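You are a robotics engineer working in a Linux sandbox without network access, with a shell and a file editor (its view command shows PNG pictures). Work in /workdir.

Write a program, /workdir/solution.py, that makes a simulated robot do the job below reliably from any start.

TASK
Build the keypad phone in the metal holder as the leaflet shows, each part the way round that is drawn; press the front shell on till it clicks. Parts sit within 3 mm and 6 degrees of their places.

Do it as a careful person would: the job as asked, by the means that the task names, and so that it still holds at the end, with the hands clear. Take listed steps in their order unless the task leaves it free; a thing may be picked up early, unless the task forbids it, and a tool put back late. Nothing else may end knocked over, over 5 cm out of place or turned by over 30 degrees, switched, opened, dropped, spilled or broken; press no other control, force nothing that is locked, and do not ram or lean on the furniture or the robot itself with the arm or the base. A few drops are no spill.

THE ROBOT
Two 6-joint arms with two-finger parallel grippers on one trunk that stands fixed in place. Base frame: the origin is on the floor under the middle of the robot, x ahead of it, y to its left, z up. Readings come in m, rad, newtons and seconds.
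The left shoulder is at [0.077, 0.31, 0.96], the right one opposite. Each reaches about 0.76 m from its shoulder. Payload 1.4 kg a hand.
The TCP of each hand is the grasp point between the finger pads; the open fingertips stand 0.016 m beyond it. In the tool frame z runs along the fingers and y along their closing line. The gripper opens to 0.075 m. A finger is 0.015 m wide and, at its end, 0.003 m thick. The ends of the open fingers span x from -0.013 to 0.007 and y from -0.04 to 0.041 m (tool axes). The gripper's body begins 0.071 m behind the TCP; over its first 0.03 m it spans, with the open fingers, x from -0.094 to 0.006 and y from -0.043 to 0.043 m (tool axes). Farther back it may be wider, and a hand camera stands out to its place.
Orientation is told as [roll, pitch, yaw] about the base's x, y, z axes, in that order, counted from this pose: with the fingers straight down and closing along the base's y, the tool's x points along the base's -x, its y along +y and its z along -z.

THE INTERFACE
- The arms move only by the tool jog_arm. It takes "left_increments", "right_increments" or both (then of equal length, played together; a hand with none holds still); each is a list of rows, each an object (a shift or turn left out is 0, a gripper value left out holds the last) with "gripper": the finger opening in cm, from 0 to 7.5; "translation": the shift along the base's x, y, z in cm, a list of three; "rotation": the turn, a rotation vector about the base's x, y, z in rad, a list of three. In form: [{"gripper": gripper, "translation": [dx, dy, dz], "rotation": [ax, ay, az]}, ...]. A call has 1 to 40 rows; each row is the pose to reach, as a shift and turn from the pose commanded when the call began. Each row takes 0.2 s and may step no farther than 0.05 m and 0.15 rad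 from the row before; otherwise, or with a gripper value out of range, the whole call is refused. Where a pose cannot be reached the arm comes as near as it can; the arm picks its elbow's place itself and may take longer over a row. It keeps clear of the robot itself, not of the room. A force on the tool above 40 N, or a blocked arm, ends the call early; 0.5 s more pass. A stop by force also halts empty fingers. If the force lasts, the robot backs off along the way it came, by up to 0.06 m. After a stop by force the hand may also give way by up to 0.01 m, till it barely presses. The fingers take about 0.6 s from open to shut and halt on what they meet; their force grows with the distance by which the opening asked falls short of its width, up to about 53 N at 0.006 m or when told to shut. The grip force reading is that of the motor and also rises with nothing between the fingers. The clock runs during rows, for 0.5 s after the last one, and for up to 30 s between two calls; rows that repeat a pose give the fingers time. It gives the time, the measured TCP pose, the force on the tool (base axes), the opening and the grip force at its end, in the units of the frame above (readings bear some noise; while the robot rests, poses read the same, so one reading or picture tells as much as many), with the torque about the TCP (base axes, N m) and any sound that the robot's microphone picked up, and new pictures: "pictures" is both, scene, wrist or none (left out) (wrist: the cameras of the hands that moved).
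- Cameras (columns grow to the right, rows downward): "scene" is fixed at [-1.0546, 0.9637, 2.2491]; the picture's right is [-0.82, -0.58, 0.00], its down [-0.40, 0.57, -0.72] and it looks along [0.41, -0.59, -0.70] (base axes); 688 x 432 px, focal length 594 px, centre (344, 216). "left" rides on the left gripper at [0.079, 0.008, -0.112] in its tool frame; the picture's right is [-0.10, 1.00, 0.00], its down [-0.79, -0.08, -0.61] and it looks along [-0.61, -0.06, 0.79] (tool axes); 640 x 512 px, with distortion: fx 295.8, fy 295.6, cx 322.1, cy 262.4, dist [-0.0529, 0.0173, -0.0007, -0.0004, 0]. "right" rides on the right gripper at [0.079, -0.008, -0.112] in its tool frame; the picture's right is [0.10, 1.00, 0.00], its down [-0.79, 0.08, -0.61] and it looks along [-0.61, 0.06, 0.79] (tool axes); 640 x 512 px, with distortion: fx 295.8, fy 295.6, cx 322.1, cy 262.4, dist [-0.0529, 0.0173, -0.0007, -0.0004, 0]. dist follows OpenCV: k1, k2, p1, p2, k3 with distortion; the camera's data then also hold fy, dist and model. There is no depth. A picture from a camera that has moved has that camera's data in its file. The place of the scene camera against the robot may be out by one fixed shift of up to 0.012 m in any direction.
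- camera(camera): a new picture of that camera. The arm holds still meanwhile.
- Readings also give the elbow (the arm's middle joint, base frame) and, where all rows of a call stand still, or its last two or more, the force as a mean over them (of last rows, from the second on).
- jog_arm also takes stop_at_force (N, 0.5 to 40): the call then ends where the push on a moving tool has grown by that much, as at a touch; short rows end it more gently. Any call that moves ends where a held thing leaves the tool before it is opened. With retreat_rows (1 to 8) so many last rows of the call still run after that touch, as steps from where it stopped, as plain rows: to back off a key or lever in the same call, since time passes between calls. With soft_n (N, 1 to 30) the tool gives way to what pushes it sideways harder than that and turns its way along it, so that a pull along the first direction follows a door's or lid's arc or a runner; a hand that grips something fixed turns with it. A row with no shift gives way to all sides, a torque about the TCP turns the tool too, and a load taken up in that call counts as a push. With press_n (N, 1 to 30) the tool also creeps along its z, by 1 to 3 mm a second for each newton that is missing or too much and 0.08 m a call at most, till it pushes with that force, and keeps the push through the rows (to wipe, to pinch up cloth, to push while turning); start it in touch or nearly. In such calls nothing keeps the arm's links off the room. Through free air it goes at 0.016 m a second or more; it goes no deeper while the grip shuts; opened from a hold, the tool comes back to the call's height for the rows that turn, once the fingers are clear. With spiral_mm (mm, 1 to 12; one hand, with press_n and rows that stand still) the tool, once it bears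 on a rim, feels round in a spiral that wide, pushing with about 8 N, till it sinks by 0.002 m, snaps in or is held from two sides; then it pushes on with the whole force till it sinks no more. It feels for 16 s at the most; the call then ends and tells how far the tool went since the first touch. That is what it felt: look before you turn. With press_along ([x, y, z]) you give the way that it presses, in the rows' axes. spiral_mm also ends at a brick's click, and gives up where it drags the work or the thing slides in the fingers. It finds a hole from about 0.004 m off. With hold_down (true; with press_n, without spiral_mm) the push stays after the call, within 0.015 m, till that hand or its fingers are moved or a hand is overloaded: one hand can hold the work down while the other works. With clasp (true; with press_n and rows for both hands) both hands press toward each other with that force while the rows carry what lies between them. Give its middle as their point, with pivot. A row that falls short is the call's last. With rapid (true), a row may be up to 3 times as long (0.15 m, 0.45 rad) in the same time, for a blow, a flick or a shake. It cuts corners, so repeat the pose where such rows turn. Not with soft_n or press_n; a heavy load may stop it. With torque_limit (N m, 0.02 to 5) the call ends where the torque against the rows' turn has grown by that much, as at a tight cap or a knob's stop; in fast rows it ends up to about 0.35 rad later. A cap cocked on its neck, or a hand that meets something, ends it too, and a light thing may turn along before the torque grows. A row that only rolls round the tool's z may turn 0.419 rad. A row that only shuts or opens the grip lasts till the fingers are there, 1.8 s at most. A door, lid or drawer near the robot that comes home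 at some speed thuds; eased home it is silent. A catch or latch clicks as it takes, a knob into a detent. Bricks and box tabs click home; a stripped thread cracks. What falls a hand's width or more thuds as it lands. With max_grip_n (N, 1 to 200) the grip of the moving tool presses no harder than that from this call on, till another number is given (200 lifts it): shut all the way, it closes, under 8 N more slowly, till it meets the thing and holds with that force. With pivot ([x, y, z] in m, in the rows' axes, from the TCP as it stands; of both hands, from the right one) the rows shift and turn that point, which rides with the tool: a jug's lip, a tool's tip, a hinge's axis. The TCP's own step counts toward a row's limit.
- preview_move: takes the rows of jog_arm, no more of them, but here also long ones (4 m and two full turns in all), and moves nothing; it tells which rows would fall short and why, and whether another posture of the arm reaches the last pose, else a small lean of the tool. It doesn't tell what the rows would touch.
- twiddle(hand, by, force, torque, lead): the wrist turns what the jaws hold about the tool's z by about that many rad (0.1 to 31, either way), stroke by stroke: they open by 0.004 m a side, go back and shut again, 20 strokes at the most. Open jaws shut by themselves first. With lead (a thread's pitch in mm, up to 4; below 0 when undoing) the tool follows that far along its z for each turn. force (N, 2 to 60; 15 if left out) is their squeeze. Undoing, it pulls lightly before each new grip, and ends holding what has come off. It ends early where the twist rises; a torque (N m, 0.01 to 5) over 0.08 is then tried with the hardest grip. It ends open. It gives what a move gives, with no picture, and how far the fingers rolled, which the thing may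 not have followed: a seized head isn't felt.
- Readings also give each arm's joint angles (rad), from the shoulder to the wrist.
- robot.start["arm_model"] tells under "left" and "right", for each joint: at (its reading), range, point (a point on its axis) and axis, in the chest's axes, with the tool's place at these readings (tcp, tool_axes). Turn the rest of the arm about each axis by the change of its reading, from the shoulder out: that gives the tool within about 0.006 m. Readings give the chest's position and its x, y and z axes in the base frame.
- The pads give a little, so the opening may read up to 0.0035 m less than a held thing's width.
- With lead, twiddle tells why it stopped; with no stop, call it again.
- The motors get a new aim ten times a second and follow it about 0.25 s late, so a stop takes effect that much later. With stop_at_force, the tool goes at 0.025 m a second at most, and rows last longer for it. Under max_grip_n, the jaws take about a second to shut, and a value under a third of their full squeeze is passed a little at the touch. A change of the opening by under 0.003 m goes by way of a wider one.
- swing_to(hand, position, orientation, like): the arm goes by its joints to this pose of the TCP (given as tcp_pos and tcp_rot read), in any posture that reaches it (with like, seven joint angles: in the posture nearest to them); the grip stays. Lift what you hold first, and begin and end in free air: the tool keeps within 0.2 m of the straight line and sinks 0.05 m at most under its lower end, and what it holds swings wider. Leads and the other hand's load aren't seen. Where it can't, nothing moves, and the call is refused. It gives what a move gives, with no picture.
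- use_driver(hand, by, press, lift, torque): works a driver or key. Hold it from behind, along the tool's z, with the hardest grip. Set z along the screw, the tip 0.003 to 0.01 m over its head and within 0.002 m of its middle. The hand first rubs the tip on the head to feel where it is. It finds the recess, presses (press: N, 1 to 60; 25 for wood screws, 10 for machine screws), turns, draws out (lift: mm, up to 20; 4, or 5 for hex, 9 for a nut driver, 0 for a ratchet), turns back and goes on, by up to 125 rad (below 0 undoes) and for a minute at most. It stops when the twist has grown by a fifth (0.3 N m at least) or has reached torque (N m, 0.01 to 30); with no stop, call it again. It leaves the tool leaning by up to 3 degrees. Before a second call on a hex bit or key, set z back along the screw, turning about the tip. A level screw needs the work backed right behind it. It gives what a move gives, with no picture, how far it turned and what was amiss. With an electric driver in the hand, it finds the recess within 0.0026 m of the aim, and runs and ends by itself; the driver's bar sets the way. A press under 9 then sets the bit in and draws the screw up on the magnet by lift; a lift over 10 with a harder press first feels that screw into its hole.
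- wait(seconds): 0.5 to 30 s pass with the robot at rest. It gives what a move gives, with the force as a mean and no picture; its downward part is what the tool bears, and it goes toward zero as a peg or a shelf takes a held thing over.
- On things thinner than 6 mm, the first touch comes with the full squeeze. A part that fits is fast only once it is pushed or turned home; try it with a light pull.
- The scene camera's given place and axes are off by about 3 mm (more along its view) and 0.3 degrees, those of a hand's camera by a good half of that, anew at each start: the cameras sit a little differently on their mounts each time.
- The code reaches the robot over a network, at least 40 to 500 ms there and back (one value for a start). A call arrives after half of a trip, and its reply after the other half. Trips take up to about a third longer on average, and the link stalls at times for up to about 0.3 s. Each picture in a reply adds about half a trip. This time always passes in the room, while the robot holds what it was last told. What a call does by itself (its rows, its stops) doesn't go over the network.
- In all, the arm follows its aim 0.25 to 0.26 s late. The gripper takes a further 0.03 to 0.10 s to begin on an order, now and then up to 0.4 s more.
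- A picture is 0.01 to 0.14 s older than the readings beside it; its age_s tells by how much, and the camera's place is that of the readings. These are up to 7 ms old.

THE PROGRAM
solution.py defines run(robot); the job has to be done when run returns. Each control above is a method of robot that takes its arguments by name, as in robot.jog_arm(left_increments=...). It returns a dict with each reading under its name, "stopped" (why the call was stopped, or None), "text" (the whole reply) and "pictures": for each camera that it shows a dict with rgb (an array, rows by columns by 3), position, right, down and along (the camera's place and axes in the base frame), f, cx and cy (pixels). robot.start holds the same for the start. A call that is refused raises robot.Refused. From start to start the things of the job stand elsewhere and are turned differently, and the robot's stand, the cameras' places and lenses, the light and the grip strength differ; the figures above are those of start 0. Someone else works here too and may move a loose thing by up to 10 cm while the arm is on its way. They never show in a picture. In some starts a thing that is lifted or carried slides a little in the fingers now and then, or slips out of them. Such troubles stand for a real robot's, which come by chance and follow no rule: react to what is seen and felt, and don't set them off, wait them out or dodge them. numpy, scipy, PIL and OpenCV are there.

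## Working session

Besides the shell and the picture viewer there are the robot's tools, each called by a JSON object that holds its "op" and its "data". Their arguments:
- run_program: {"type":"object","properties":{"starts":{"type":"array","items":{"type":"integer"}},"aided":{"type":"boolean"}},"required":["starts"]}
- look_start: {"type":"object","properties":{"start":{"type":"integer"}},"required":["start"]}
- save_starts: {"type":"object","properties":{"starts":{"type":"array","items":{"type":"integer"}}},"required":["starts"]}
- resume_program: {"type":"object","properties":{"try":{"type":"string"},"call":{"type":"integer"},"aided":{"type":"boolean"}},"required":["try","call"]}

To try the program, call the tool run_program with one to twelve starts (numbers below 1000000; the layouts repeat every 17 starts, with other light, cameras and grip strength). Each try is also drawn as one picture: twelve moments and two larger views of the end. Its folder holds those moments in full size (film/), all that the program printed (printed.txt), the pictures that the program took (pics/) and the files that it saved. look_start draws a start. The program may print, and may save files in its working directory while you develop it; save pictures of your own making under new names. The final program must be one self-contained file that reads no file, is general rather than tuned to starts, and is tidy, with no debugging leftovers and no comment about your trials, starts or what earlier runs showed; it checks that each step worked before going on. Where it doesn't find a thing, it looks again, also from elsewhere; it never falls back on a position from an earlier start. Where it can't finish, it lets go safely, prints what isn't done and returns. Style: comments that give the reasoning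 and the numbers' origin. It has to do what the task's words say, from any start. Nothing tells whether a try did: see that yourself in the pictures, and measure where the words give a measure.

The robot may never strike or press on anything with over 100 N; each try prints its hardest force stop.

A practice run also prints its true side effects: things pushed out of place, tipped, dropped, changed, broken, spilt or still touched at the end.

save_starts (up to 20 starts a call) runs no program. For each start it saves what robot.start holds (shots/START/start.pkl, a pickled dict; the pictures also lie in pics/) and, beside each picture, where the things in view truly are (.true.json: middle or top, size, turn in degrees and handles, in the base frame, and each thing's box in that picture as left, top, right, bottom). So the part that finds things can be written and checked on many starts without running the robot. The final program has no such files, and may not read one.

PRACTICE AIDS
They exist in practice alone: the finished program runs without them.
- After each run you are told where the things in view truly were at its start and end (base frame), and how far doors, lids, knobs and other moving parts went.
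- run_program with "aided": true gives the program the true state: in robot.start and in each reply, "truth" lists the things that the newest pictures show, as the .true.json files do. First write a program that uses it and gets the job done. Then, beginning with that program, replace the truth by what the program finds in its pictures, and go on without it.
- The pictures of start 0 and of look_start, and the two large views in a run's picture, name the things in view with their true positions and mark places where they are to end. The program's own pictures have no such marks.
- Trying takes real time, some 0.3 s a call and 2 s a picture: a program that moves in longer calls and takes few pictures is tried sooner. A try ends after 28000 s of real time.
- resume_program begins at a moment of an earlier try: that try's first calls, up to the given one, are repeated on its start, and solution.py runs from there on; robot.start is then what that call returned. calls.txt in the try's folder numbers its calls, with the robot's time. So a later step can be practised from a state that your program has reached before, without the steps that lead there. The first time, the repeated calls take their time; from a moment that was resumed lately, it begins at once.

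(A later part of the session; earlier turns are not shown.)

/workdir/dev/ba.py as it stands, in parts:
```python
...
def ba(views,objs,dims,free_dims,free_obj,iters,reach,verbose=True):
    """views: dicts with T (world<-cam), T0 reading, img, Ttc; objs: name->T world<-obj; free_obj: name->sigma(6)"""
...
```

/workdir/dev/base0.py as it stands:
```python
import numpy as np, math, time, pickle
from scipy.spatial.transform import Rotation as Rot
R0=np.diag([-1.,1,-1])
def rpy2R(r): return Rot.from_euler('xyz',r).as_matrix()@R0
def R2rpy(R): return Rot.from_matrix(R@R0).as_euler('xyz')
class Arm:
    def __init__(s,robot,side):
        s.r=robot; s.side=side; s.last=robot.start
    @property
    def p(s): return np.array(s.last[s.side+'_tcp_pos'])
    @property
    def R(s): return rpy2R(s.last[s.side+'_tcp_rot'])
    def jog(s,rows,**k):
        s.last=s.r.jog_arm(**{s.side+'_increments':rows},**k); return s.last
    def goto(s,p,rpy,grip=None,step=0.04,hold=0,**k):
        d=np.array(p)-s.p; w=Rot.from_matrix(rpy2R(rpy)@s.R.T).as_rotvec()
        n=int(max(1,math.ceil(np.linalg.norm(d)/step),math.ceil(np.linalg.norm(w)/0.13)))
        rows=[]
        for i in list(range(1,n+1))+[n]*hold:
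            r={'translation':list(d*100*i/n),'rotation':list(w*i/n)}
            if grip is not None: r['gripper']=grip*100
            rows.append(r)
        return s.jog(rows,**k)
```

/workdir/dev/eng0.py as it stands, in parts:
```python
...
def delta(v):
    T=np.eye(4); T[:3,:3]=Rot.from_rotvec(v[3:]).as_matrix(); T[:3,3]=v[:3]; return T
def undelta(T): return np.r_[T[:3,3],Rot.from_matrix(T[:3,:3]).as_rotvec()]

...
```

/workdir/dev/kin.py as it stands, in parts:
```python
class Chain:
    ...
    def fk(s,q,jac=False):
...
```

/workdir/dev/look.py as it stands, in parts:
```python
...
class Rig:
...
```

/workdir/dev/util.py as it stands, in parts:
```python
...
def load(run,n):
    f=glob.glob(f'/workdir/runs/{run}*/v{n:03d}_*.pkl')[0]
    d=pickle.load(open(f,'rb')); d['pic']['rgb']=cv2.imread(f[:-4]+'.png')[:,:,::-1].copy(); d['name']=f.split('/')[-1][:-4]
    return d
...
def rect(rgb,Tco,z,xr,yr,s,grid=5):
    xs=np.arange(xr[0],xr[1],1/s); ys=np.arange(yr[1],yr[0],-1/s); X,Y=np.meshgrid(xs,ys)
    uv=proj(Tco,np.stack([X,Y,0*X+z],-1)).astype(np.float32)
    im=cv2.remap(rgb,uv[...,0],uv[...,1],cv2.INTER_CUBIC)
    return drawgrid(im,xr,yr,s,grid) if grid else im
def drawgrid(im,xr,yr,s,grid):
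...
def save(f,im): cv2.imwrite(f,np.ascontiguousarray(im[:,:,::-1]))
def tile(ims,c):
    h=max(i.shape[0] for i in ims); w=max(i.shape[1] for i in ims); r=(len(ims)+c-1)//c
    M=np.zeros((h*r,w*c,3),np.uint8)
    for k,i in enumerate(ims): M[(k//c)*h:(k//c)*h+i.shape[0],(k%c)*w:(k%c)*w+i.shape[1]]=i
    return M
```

View /tmp/a.png

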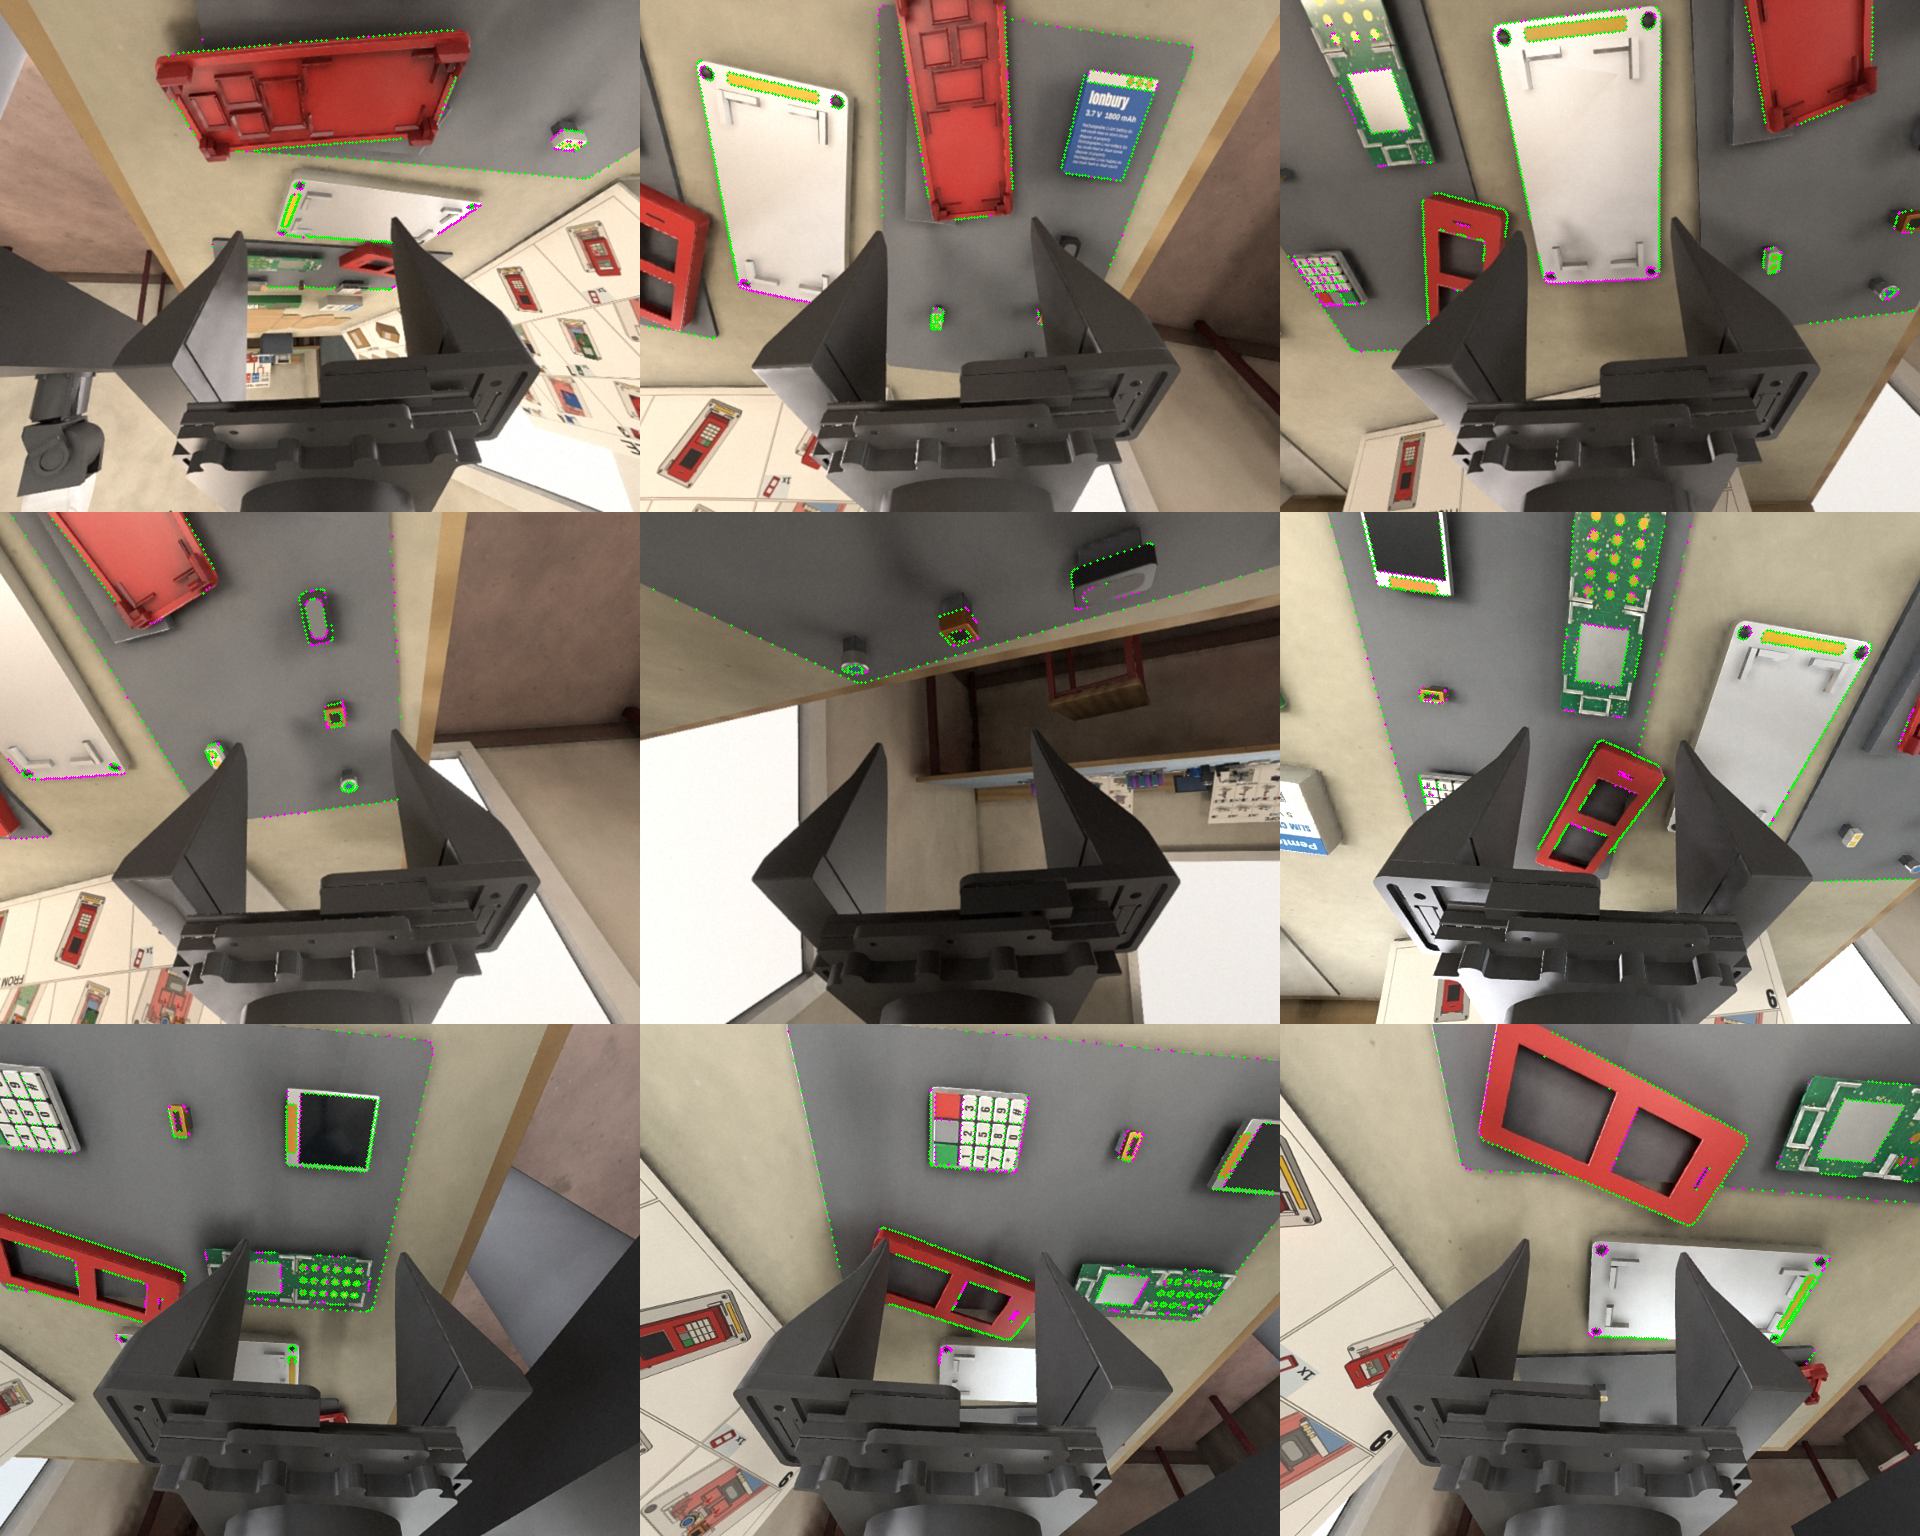

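```bash
cd /workdir; cat > /tmp/a.py <<'EOF'
import sys; sys.path.insert(0,'/workdir/dev')
from ba import *
views,objs,dims=pickle.load(open('/tmp/ba1.pkl','rb'))
fo={k:[.3,.3,.01,1e-4,1e-4,.005] for k in objs}; fo['holder']=[5,5,2,1e-4,1e-4,.05]
fd=[(k,p) for k in dims for p in dims[k] if (k,p) not in (('holder','t'),)]
for reach in (3,2,2):
    st=ba(views,objs,dims,fd,fo,3,reach)
for k in dims: print(k,{p:round(float(x),2) for p,x in dims[k].items()},objs[k][:3,3],np.degrees(np.arctan2(objs[k][1,0],objs[k][0,0])).round(2))
print({f'{k[0]}.{k[1]}':(round(float(np.median(r)),2),round(float(np.median(np.abs(r))),2)) for k,r in st.items()})
pickle.dump((views,objs,dims),open('/workdir/dev/ba2.pkl','wb'))
for i,v in enumerate(views):
    Tt=v['T']@inv(v['Ttc']); T0=v['T0']@inv(v['Ttc']); q=np.array(v['d'][v['d']['hand']+'_joint angles'])[[0,1,3,4,5,6]]
    if i%2==0: print(i,q,'dp',Tt[:3,3]-T0[:3,3],'dr',np.degrees(Rot.from_matrix(Tt[:3,:3]@T0[:3,:3].T).as_rotvec()),'tool',np.degrees(undelta(inv(T0)@Tt)[3:]),v['sd'][:3].max().round(2))
EOF
time python3 /tmp/a.py
```

```text
0 median res 0.248
1 median res 0.144
2 median res 0.136
0 median res 0.132
1 median res 0.129
2 median res 0.128
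0 median res 0.127
1 median res 0.126
2 median res 0.126
holder {'w': 85.85, 'h': 158.11, 'sx': 37.05, 'sy': 73.12, 'sr': 3.55, 'sz': 0.26, 'yw': 52.06, 'yh': 5.97, 'yy': -73.17, 't': 10.0} [405.11  30.01 749.85] -89.96
rear {'w': 52.34, 'h': 122.26, 'rim': 3.5} [323.41 138.3  752.05] 108.79
front {'w': 51.9, 'h': 121.85, 't': 12.76, 'aw': 31.92, 'ah': 34.84, 'ay': 22.14, 'bw': 34.32, 'bh': 44.18, 'by': -29.09, 'sy': 49.43, 'sw': 12.12, 'sh': 1.92} [475.75 -74.24 744.02] 70.37
board {'w': 40.73, 'h': 110.6, 't': 1.24, 'pw': 26.23, 'ph': 30.25, 'py': 21.08, 'dx': 10.9, 'dy': 7.51, 'd0': -9.36, 'dr': 2.22} [333.57 -84.23 751.9 ] -90.41
battery {'w': 36.16, 'h': 52.41, 't': 6.69, 'sy': 20.79, 'px': 9.06, 'pd': 5.03, 'pw': 3.21, 'ph': 3.47, 'py': 23.6} [312.76 218.7  752.07] 96.01
display {'w': 34.72, 'h': 43.02, 't': 4.53, 'sw': 31.99, 'sh': 35.52, 'sy': 2.45, 'ow': 22.09, 'oy': -16.75} [ 313.12 -179.13  751.97] 89.54
keypad {'w': 36.06, 'h': 46.14, 't': 4.19, 'kz': 7.18, 'kw': 9.94, 'kx': 10.93, 'kh': 6.4, 'ky': 7.52, 'k0': -18.01, 'gh': 11.32, 'gy': 14.65} [ 468.1  -180.35  751.95] -90.44
speaker {'w': 23.49, 'h': 12.5, 't': 6.6, 'a': 18.72, 'b': 8.35} [392.51 227.14 751.92] 6.04
camera {'w': 11.57, 't': 6.72, 'a': 7.04} [447.36 232.94 752.02] -84.06
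motor {'r': 5.7, 't': 6.58, 'a': 3.48} [502.17 238.7  751.95] -84.0
torch {'w': 15.75, 'h': 7.96, 't': 6.49, 'x': 4.0, 'a': 4.9, 'b': 4.91} [471.24 149.78 751.99] 5.96
earpiece {'w': 13.47, 'h': 6.59, 't': 4.55, 'a': 9.01, 'b': 3.06} [ 387.99 -179.66  752.02] -90.26
matL {'w': 169.88, 'h': 270.21, 't': 3.78} [407.08 183.46 739.95] -83.98
matR {'w': 169.91, 'h': 289.81, 't': 3.71} [ 413.17 -134.76  740.04] -90.37
{'holder.strip': (-0.01, 0.1), 'holder.plateT': (-0.01, 0.11), 'holder.screw': (0.02, 0.26), 'rear.T': (0.01, 0.11), 'front.B': (0.0, 0.09), 'front.T': (-0.02, 0.11), 'front.win': (0.04, 0.09), 'front.slot': (-0.03, 0.11), 'battery.B': (-0.01, 0.14), 'battery.white': (0.08, 0.13), 'matL.T': (-0.0, 0.1), 'rear.B': (-0.03, 0.14), 'matR.T': (-0.0, 0.11), 'torch.B': (0.02, 0.15), 'torch.T': (0.01, 0.14), 'torch.mark': (0.02, 0.16), 'board.dot': (0.02, 0.11), 'board.shield': (-0.03, 0.11), 'board.end': (-0.0, 0.22), 'board.side': (-0.14, 0.36), 'battery.T': (-0.02, 0.12), 'speaker.B': (0.01, 0.14), 'speaker.T': (-0.09, 0.18), 'speaker.mark': (0.02, 0.18), 'camera.B': (-0.05, 0.24), 'camera.T': (0.01, 0.21), 'camera.mark': (0.01, 0.1), 'motor.T': (-0.02, 0.15), 'motor.mark': (0.02, 0.15), 'battery.pad': (0.04, 0.24), 'battery.strip': (-0.02, 0.1), 'display.screen': (-0.02, 0.09), 'display.flex': (0.03, 0.14), 'display.T': (-0.02, 0.12), 'keypad.key': (-0.01, 0.17), 'keypad.T': (0.05, 0.33), 'keypad.g': (-0.01, 0.37), 'keypad.r': (0.08, 0.34), 'earpiece.B': (-0.01, 0.14), 'earpiece.T': (-0.01, 0.21), 'earpiece.mark': (-0.02, 0.1)}
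0 [ 0.9   0.53  1.89  0.81  1.7  -0.99] dp [ 1.91  0.56 -2.74] dr [-0.84  0.19  0.63] tool [ 0.   -0.86 -0.64] 0.19
2 [ 0.74  0.74  1.53  1.01  1.64 -0.46] dp [ 2.62  2.47 -2.31] dr [-1.04  0.    0.71] tool [ 0.48 -0.97 -0.64] 0.22
4 [0.55 0.81 1.39 1.09 1.56 0.04] dp [ 0.84  2.17 -1.28] dr [-1.06 -0.3   0.46] tool [ 0.85 -0.77 -0.34] 0.15
6 [0.33 0.69 1.6  0.97 1.48 0.62] dp [-0.97  2.39  0.53] dr [-1.04 -0.5   0.39] tool [ 1.19 -0.16 -0.22] 0.16
8 [0.15 0.39 2.1  0.68 1.42 1.35] dp [-2.85  0.54  2.64] dr [-1.04 -0.62  0.3 ] tool [ 0.99  0.75 -0.16] 0.22
10 [0.63 0.36 1.98 0.99 2.09 2.05] dp [-4.13 -1.59 -1.6 ] dr [-1.36  0.18  1.01] tool [-0.47  1.3  -0.99] 0.2
12 [ 0.81  0.68  1.62  0.98  1.63 -0.38] dp [ 2.43  2.26 -2.69] dr [-0.95  0.    0.68] tool [ 0.45 -0.89 -0.62] 0.25
14 [0.46 0.68 1.64 0.96 1.5  0.46] dp [-0.11  2.43 -0.1 ] dr [-1.04 -0.48  0.38] tool [ 1.09 -0.48 -0.21] 0.14
16 [0.21 0.29 2.24 0.63 1.43 1.41] dp [-3.04  0.32  2.68] dr [-1.08 -0.55  0.29] tool [ 0.93  0.81 -0.16] 0.23
18 [ 0.94  0.95  1.13  1.16  1.68 -0.86] dp [ 2.89  1.4  -3.86] dr [-0.66  0.24  0.66] tool [ 0.17 -0.7  -0.65] 0.17
20 [ 0.7   0.46  2.01  0.12  1.52 -0.09] dp [ 0.73  5.03 -0.56] dr [-0.34  0.08 -0.19] tool [ 0.35 -0.19  0.  ] 0.13
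22 [0.76 0.5  1.92 0.29 1.94 0.68] dp [-1.93  4.6  -1.42] dr [-0.5   0.43 -0.06] tool [ 0.45  0.43 -0.21] 0.13
24 [0.77 0.66 1.62 0.85 2.12 1.57] dp [-3.74  2.52 -1.73] dr [-0.88  0.63  0.64] tool [-0.2   1.06 -0.64] 0.13
26 [ 0.44  0.04  2.85 -0.56  1.9   0.3 ] dp [-2.27  3.5   0.02] dr [-0.46 -0.25 -0.44] tool [ 0.63 -0.24 -0.06] 0.17
28 [ 0.34 -0.24  2.92 -0.39  1.6   0.03] dp [-2.03  3.54  0.45] dr [-0.44 -0.47 -0.44] tool [ 0.52 -0.58  0.08] 0.21
30 [ 0.29  0.26  2.58 -0.53  1.78  0.19] dp [-1.95  4.46  0.59] dr [-0.5  -0.28 -0.44] tool [ 0.66 -0.29 -0.09] 0.17
32 [0.41 0.59 1.9  0.81 2.41 1.79] dp [-4.55 -0.58 -2.5 ] dr [-1.38 -0.13  0.7 ] tool [-0.2   1.3  -0.84] 0.2
34 [ 0.23  0.39  2.36 -0.46  1.74  0.15] dp [-1.96  5.11  1.05] dr [-0.53 -0.27 -0.51] tool [ 0.73 -0.27 -0.07] 0.16
36 [0.35 0.71 1.67 0.84 2.42 1.68] dp [-4.5   0.14 -2.06] dr [-1.42 -0.01  0.62] tool [-0.21  1.36 -0.7 ] 0.3
38 [-0.02  0.79  1.52  0.76  0.72 -1.49] dp [3.42 3.19 2.27] dr [-0.97 -0.95  0.43] tool [-0.9  -1.04  0.38] 0.23
40 [0.29 1.32 0.42 1.41 1.57 0.29] dp [ 0.22  6.08 -0.14] dr [-0.9  -0.31  0.55] tool [ 0.91 -0.31 -0.53] 0.24
42 [ 0.2   0.67  1.76  0.41  0.76 -1.17] dp [2.87 3.3  1.84] dr [-0.69 -0.67  0.22] tool [-0.58 -0.73  0.32] 0.18
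44 [0.52 0.84 1.33 1.04 1.52 0.51] dp [ 0.78 -2.45 -1.48] dr [ 1.14 -0.77  2.01] tool [-0.94 -0.76 -2.11] 0.14
46 [ 0.57  0.34  2.26  0.08  1.03 -0.8 ] dp [-0.09  0.67  2.47] dr [ 0.52 -2.05  2.02] tool [ 0.24 -0.65 -2.84] 0.16
48 [0.33 0.63 1.71 0.88 1.54 0.33] dp [-0.   -2.13 -0.97] dr [ 1.14 -0.96  2.19] tool [-0.94 -0.95 -2.29] 0.17
50 [ 0.29  0.17  2.47  0.21  0.93 -1.1 ] dp [0.38 1.35 3.13] dr [ 0.54 -2.32  1.94] tool [ 0.48 -0.71 -2.95] 0.19
52 [0.6  0.42 2.11 0.87 2.23 2.  ] dp [-2.53 -1.45 -2.25] dr [ 0.6   2.19 -0.84] tool [ 2.04  1.16 -0.6 ] 0.31
54 [ 0.42  0.29  2.37 -0.18  1.84  0.33] dp [-1.57 -3.55  2.22] dr [-0.54 -0.56  2.06] tool [-0.92 -0.56 -1.92] 0.19
56 [ 0.57  0.64  1.7   0.82  1.57 -0.93] dp [ 1.48  1.04 -0.58] dr [ 0.96 -0.53  2.06] tool [ 0.47 -0.98 -2.06] 0.17
58 [ 0.33  0.51  2.03 -0.07  1.78  0.26] dp [-1.9  -2.65  2.34] dr [-0.56 -0.5   2.14] tool [-0.96 -0.5  -2.  ] 0.18
60 [ 0.48  0.88  1.25  1.    1.57 -1.02] dp [ 2.09  0.73 -0.64] dr [ 0.94 -0.53  2.03] tool [ 0.46 -0.98 -2.02] 0.17
62 [0.56 0.67 1.74 0.1  1.92 0.44] dp [-0.69 -4.22  1.29] dr [-0.64 -0.23  1.95] tool [-0.78 -0.22 -1.9 ] 0.14
64 [ 0.65  1.33  0.4   1.42  1.57 -0.85] dp [ 3.36  1.74 -1.87] dr [ 0.93 -0.39  2.05] tool [ 0.34 -0.95 -2.05] 0.16
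real	0m16.205s
user	0m16.670s
sys	0m0.712s
```

```bash
cd /workdir; cat > /tmp/a.py <<'EOF'
import sys; sys.path.insert(0,'/workdir/dev')
from ba import *
exec(open('dev/kin.py').read())
views,objs,dims=pickle.load(open('/workdir/dev/ba2.pkl','rb'))
st=pickle.load(open('shots/15/start.pkl','rb'))
for h in ('left','right'):
    ch=Chain(st,h); V=[v for v in views if v['d']['hand']==h and v['sd'][:3].max()<0.4 and np.median(np.abs(v['res']))<0.25]
    print(h,len(V),'Ttc spread',np.std([undelta(inv(V[0]['Ttc'])@v['Ttc']) for v in V],0)*[1,1,1,57,57,57])
    Ttc=V[0]['Ttc']@delta(np.mean([undelta(inv(V[0]['Ttc'])@v['Ttc']) for v in V],0))
    def rows(v,mode):
        q=np.array(v['d'][h+'_joint angles'])[[0,1,3,4,5,6]]; p,R,J=ch.fk(q,True); J[:3]*=1000
        T0=v['T0']@inv(Ttc); Tt=v['T']@inv(Ttc)
        e=np.r_[Tt[:3,3]-T0[:3,3],Rot.from_matrix(Tt[:3,:3]@T0[:3,:3].T).as_rotvec()]
        cols=[J]
        if 'm' in mode: cols.append(np.kron(np.eye(2),R))
        if 'g' in mode:
            # gravity torque of a mass near the wrist
            c=-R[:,2]*130-R[:,0]*40; Jz=J[2]+np.cross(J[3:].T,c)[:,2]; cols.append((J*Jz/1000)[:,1:5])
        if 'b' in mode: cols.append(np.vstack([np.eye(3),np.zeros((3,3))]))
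        if 't' in mode: cols.append(np.vstack([np.cross(np.eye(3),T0[:3,3]).T,np.eye(3)]))
        return np.hstack(cols),e
    for mode in ('','m','mg','mgb','mgbt'):
        A=[];E=[]
        for v in V: a,e=rows(v,mode); A.append(a);E.append(e)
        w=np.tile([1,1,1,200,200,200],len(V)); A=np.vstack(A); E=np.concatenate(E)
        x=np.linalg.lstsq(np.vstack([A*w[:,None],np.diag(1e-3*np.linalg.norm(A*w[:,None],axis=0))]),np.r_[E*w,np.zeros(A.shape[1])],rcond=None)[0]; r=(E-A@x).reshape(-1,6)*[1,1,1,57,57,57]
        print(mode,'rms',r.std(0),'max',np.abs(r).max(0)); print('    ',x[:6]*57.3,x[6:9],x[9:12]*57.3,x[12:]*1)
def avg(k,ids,z,xr,yr,s,grid=5):
    ims=[rect(views[i]['img'],inv(views[i]['T'])@objs[k],z,xr,yr,s,0) for i in ids]
    return drawgrid(np.clip(np.mean(ims,0),0,255).astype(np.uint8),xr,yr,s,grid)
a=avg('rear',[0,2,12,14,16,8],1.5,(-30,30),(-65,65),11); a=(255*(a/255.)**0.8).astype(np.uint8)
b=avg('board',[47,44],1.3,(-25,25),(-65,65),11); c=avg('holder',[18,21,23],0,(-32,32),(-70,70),10.2)
save('/tmp/a.png',tile([a,b,c],3))
EOF
time python3 /tmp/a.py
```

```text
left 44 Ttc spread [0.24 0.21 0.21 0.15 0.08 0.09]
 rms [2.28 1.85 0.96 0.23 0.17 0.18] max [4.46 4.64 2.6  0.5  0.46 0.52]
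     [-0.72 -0.58  1.07 -1.02 -1.03 -0.5 ] [] [] []
m rms [0.72 0.73 0.95 0.18 0.15 0.19] max [2.03 2.5  2.96 0.45 0.49 0.48]
     [-0.48 -0.37  0.9  -1.17 -1.03 -0.19] [ 1.15  3.15 -1.33] [-0.2   0.13 -0.  ] []
mg rms [0.52 0.7  0.85 0.17 0.09 0.18] max [1.46 2.25 2.45 0.48 0.29 0.45]
     [-0.48 -1.01  0.4  -1.   -1.04 -0.19] [ 1.1   3.17 -0.32] [-0.21  0.02 -0.  ] [-0.02 -0.04 -0.05 -0.15]
mgb rms [0.42 0.68 0.81 0.17 0.08 0.18] max [0.92 1.82 2.39 0.5  0.27 0.46]
     [-0.47 -0.26 -0.13 -1.05 -1.03 -0.19] [ 1.2   3.16 -0.02] [-0.22  0.05 -0.  ] [-0.01 -0.05 -0.05 -0.12 -1.51  0.77  1.25]
mgbt rms [0.4  0.61 0.31 0.07 0.07 0.12] max [1.05 1.72 0.71 0.12 0.23 0.22]
     [ 3.44 -0.07  0.19 -0.71 -1.45 -0.16] [ 1.09  3.14 -0.16] [-0.2   0.02 -0.03] [-0.02 -0.   -0.1  -0.23 31.44 -0.09 -2.32  0.   -0.01  0.07]
right 20 Ttc spread [0.56 0.29 0.48 0.15 0.07 0.09]
 rms [0.84 1.03 1.22 0.21 0.17 0.12] max [2.56 2.19 2.69 0.49 0.36 0.19]
     [-0.19 -0.78  1.34 -1.51 -0.62 -2.37] [] [] []
m rms [0.72 0.76 0.99 0.13 0.15 0.1 ] max [1.85 1.78 2.19 0.34 0.37 0.17]
     [-0.11 -0.77  1.6  -1.81 -0.6  -1.17] [-1.01 -1.95 -0.89] [-0.04  0.14 -1.1 ] []
mg rms [0.53 0.65 0.56 0.13 0.11 0.1 ] max [1.11 1.14 1.09 0.28 0.26 0.17]
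     [-0.07 -2.36  2.14 -1.51 -0.54 -1.15] [-0.56 -2.03  1.06] [-0.09  0.05 -1.07] [-0.06  0.05 -0.12 -0.2 ]
mgb rms [0.46 0.6  0.49 0.11 0.07 0.1 ] max [0.82 1.15 1.05 0.23 0.15 0.14]
     [-0.09 -1.34  1.39 -1.53 -0.54 -1.16] [-0.43 -2.05  1.11] [-0.1   0.1  -1.08] [-0.04  0.03 -0.13 -0.12 -2.19 -0.95  1.29]
mgbt rms [0.41 0.6  0.36 0.06 0.05 0.11] max [0.84 1.32 0.74 0.13 0.15 0.19]
     [-2.32 -0.41  1.17 -1.54 -0.69 -1.15] [-0.55 -2.02  1.14] [-0.12  0.05 -1.08] [-0.03  0.03 -0.13 -0.24 -2.6  -0.82  1.47  0.   -0.01  0.04]
real	0m1.368s
user	0m1.327s
sys	0m0.343s
```

View /tmp/a.png

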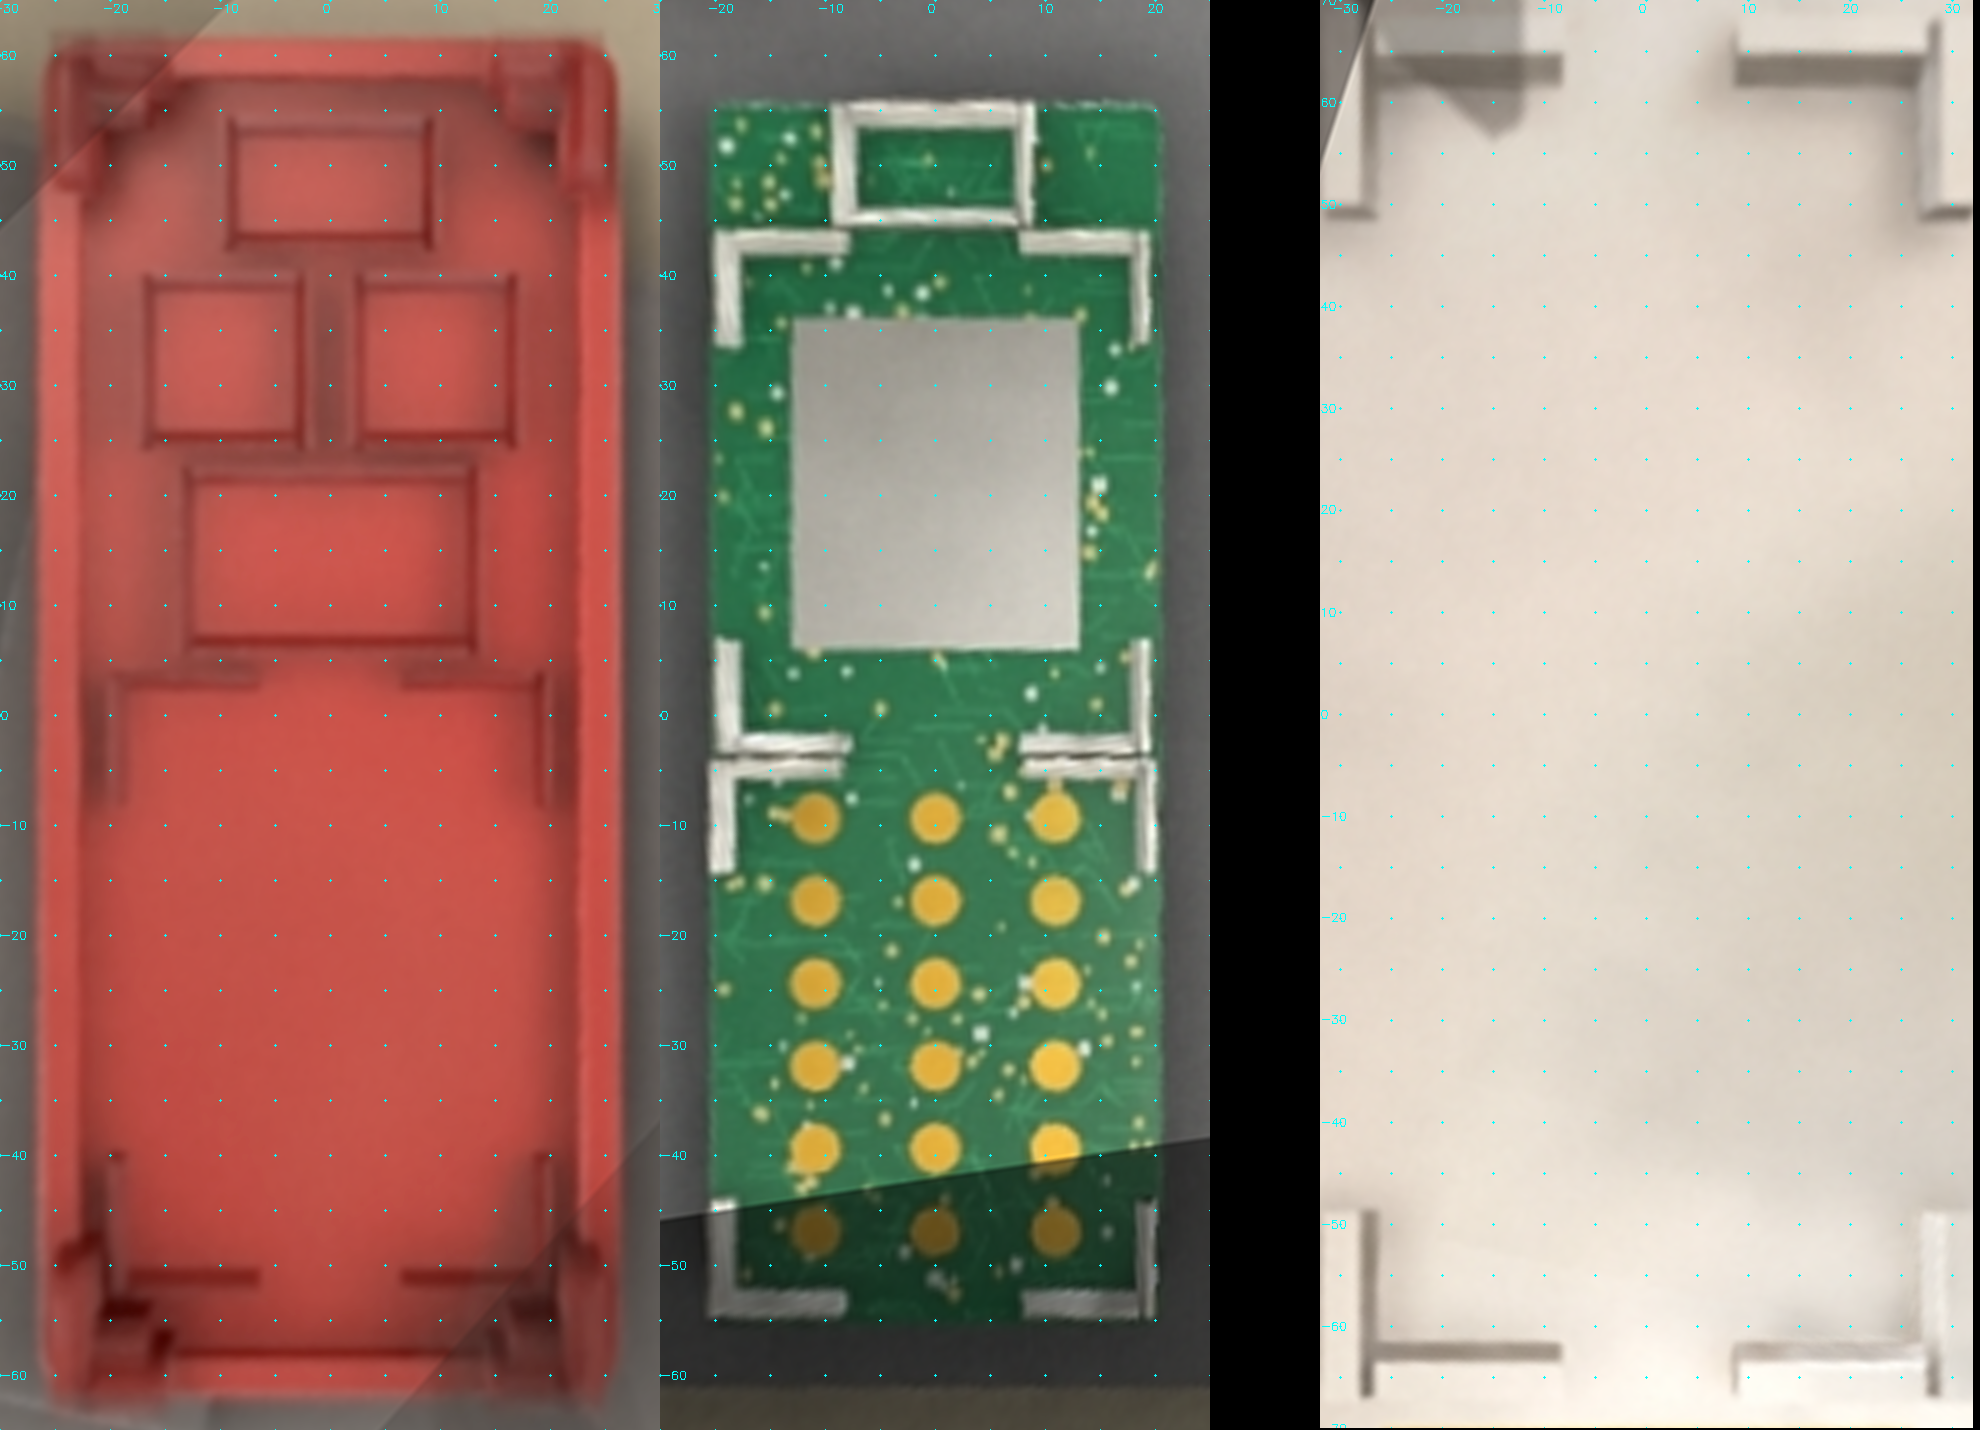

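```bash
cd /workdir; cat dev/base0.py dev/kin.py dev/look.py > solution.py; cat >> solution.py <<'EOF'
def run(robot):
    g=Rig(robot); a=g.arm['right']; log=[]
    g.arm['left'].goto([0.3,0.35,0.95],[0,0,0]); a.goto([0.35,-0.1,0.9],[0,-0.2,0])
    a.goto([0.44,0.03,0.80],[0,-0.3,0],grip=0.02); a.goto([0.44,0.03,0.80],[0,-0.3,0])
    def jog(rows,tag,**k):
        t=time.time()
        r=a.jog([{'translation':list(np.array(x[:3])*100),'rotation':list(x[3:6]) if len(x)>3 else [0,0,0]} for x in rows],**k)
        log.append((tag,rows,{k:v for k,v in r.items() if k not in('pictures','truth')},time.time()-t)); return r
    rs=np.random.RandomState(1)
    for i in range(24):
        e=np.array([0,0.001,0]) if i<8 else np.array([0.001,0,0]) if i<14 else np.zeros(3) if i<16 else rs.uniform(-.003,.003,3)
        r=jog([e,e],'pic',pictures='wrist'); g.save(r,'right','small')
    up=np.array([0,0,0.012])
    for mode,rows in (('one',[-up]),('ramp3',[-up*i/3 for i in range(1,4)]),('ramp10',[-up*i/10 for i in range(1,11)]),('ease',[-up*(1-0.55**i) for i in range(1,8)]+[-up])):
        for k in range(10):
            jog([up],'up'); jog(rows,mode)
    for k in range(8): jog([[0,0,0]],'hold')
    for k in range(12): jog([[0,0,0.00001*(-1)**k]],'tiny')
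    pickle.dump(log,open('log.pkl','wb'))
EOF
```

```text
(no output)
```

{"op": "run_program", "data": {"starts": [15], "aided": true}}

```text
start 15: the program ran to its end; ended at 202 s after 128 calls; force stops 0; side effects: none; picture: runs/007_start15/film.png
truly, at the start (base frame, m): rear shell middle [0.323, 0.138, 0.758], turned 109.0 degrees; small battery middle [0.313, 0.219, 0.755], turned 96.0 degrees; loudspeaker middle [0.393, 0.227, 0.755], turned 6.0 degrees; rear camera middle [0.447, 0.233, 0.755], turned -84.0 degrees; vibration motor middle [0.502, 0.238, 0.755], turned -84.0 degrees; torch module middle [0.471, 0.15, 0.755], turned 6.0 degrees; main board middle [0.334, -0.084, 0.754], turned -90.0 degrees; display module middle [0.313, -0.179, 0.754], turned 90.0 degrees; earpiece middle [0.388, -0.179, 0.754], turned -90.0 degrees; keypad middle [0.468, -0.18, 0.756], turned -90.0 degrees; front shell middle [0.476, -0.074, 0.75], turned 70.0 degrees; parts rest middle [0.413, -0.135, 0.746], turned -90.0 degrees; parts rest middle [0.407, 0.183, 0.746], turned -84.0 degrees; mended phone middle [0.355, -0.31, 0.748], turned -86.0 degrees; boxed charger middle [0.495, -0.31, 0.749], turned -95.0 degrees; brown mailer left inner wall middle [0.355, -0.431, 0.741], turned to -0.0 degrees (shut 90.0, open 0.0)
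truly, at the end (base frame, m): rear shell middle [0.323, 0.138, 0.758], turned 109.0 degrees; small battery middle [0.313, 0.219, 0.755], turned 96.0 degrees; loudspeaker middle [0.393, 0.227, 0.755], turned 6.0 degrees; rear camera middle [0.447, 0.233, 0.755], turned -84.0 degrees; vibration motor middle [0.502, 0.238, 0.755], turned -84.0 degrees; torch module middle [0.471, 0.15, 0.755], turned 6.0 degrees; main board middle [0.334, -0.084, 0.754], turned -90.0 degrees; display module middle [0.313, -0.179, 0.754], turned 90.0 degrees; earpiece middle [0.388, -0.179, 0.754], turned -90.0 degrees; keypad middle [0.468, -0.18, 0.756], turned -90.0 degrees; front shell middle [0.476, -0.074, 0.75], turned 70.0 degrees; parts rest middle [0.407, 0.183, 0.746], turned -84.0 degrees; parts rest middle [0.413, -0.135, 0.746], turned -90.0 degrees; leaflet middle [0.732, -0.058, 0.873], turned -74.0 degrees; boxed charger middle [0.495, -0.31, 0.749], turned -95.0 degrees; mended phone middle [0.355, -0.31, 0.748], turned -86.0 degrees
truly, parts that move: brown mailer left inner wall turns from 90 (shut) to 0 (open) degrees: -0 at the start, -0 to -0 on the way, -0 at the end
```

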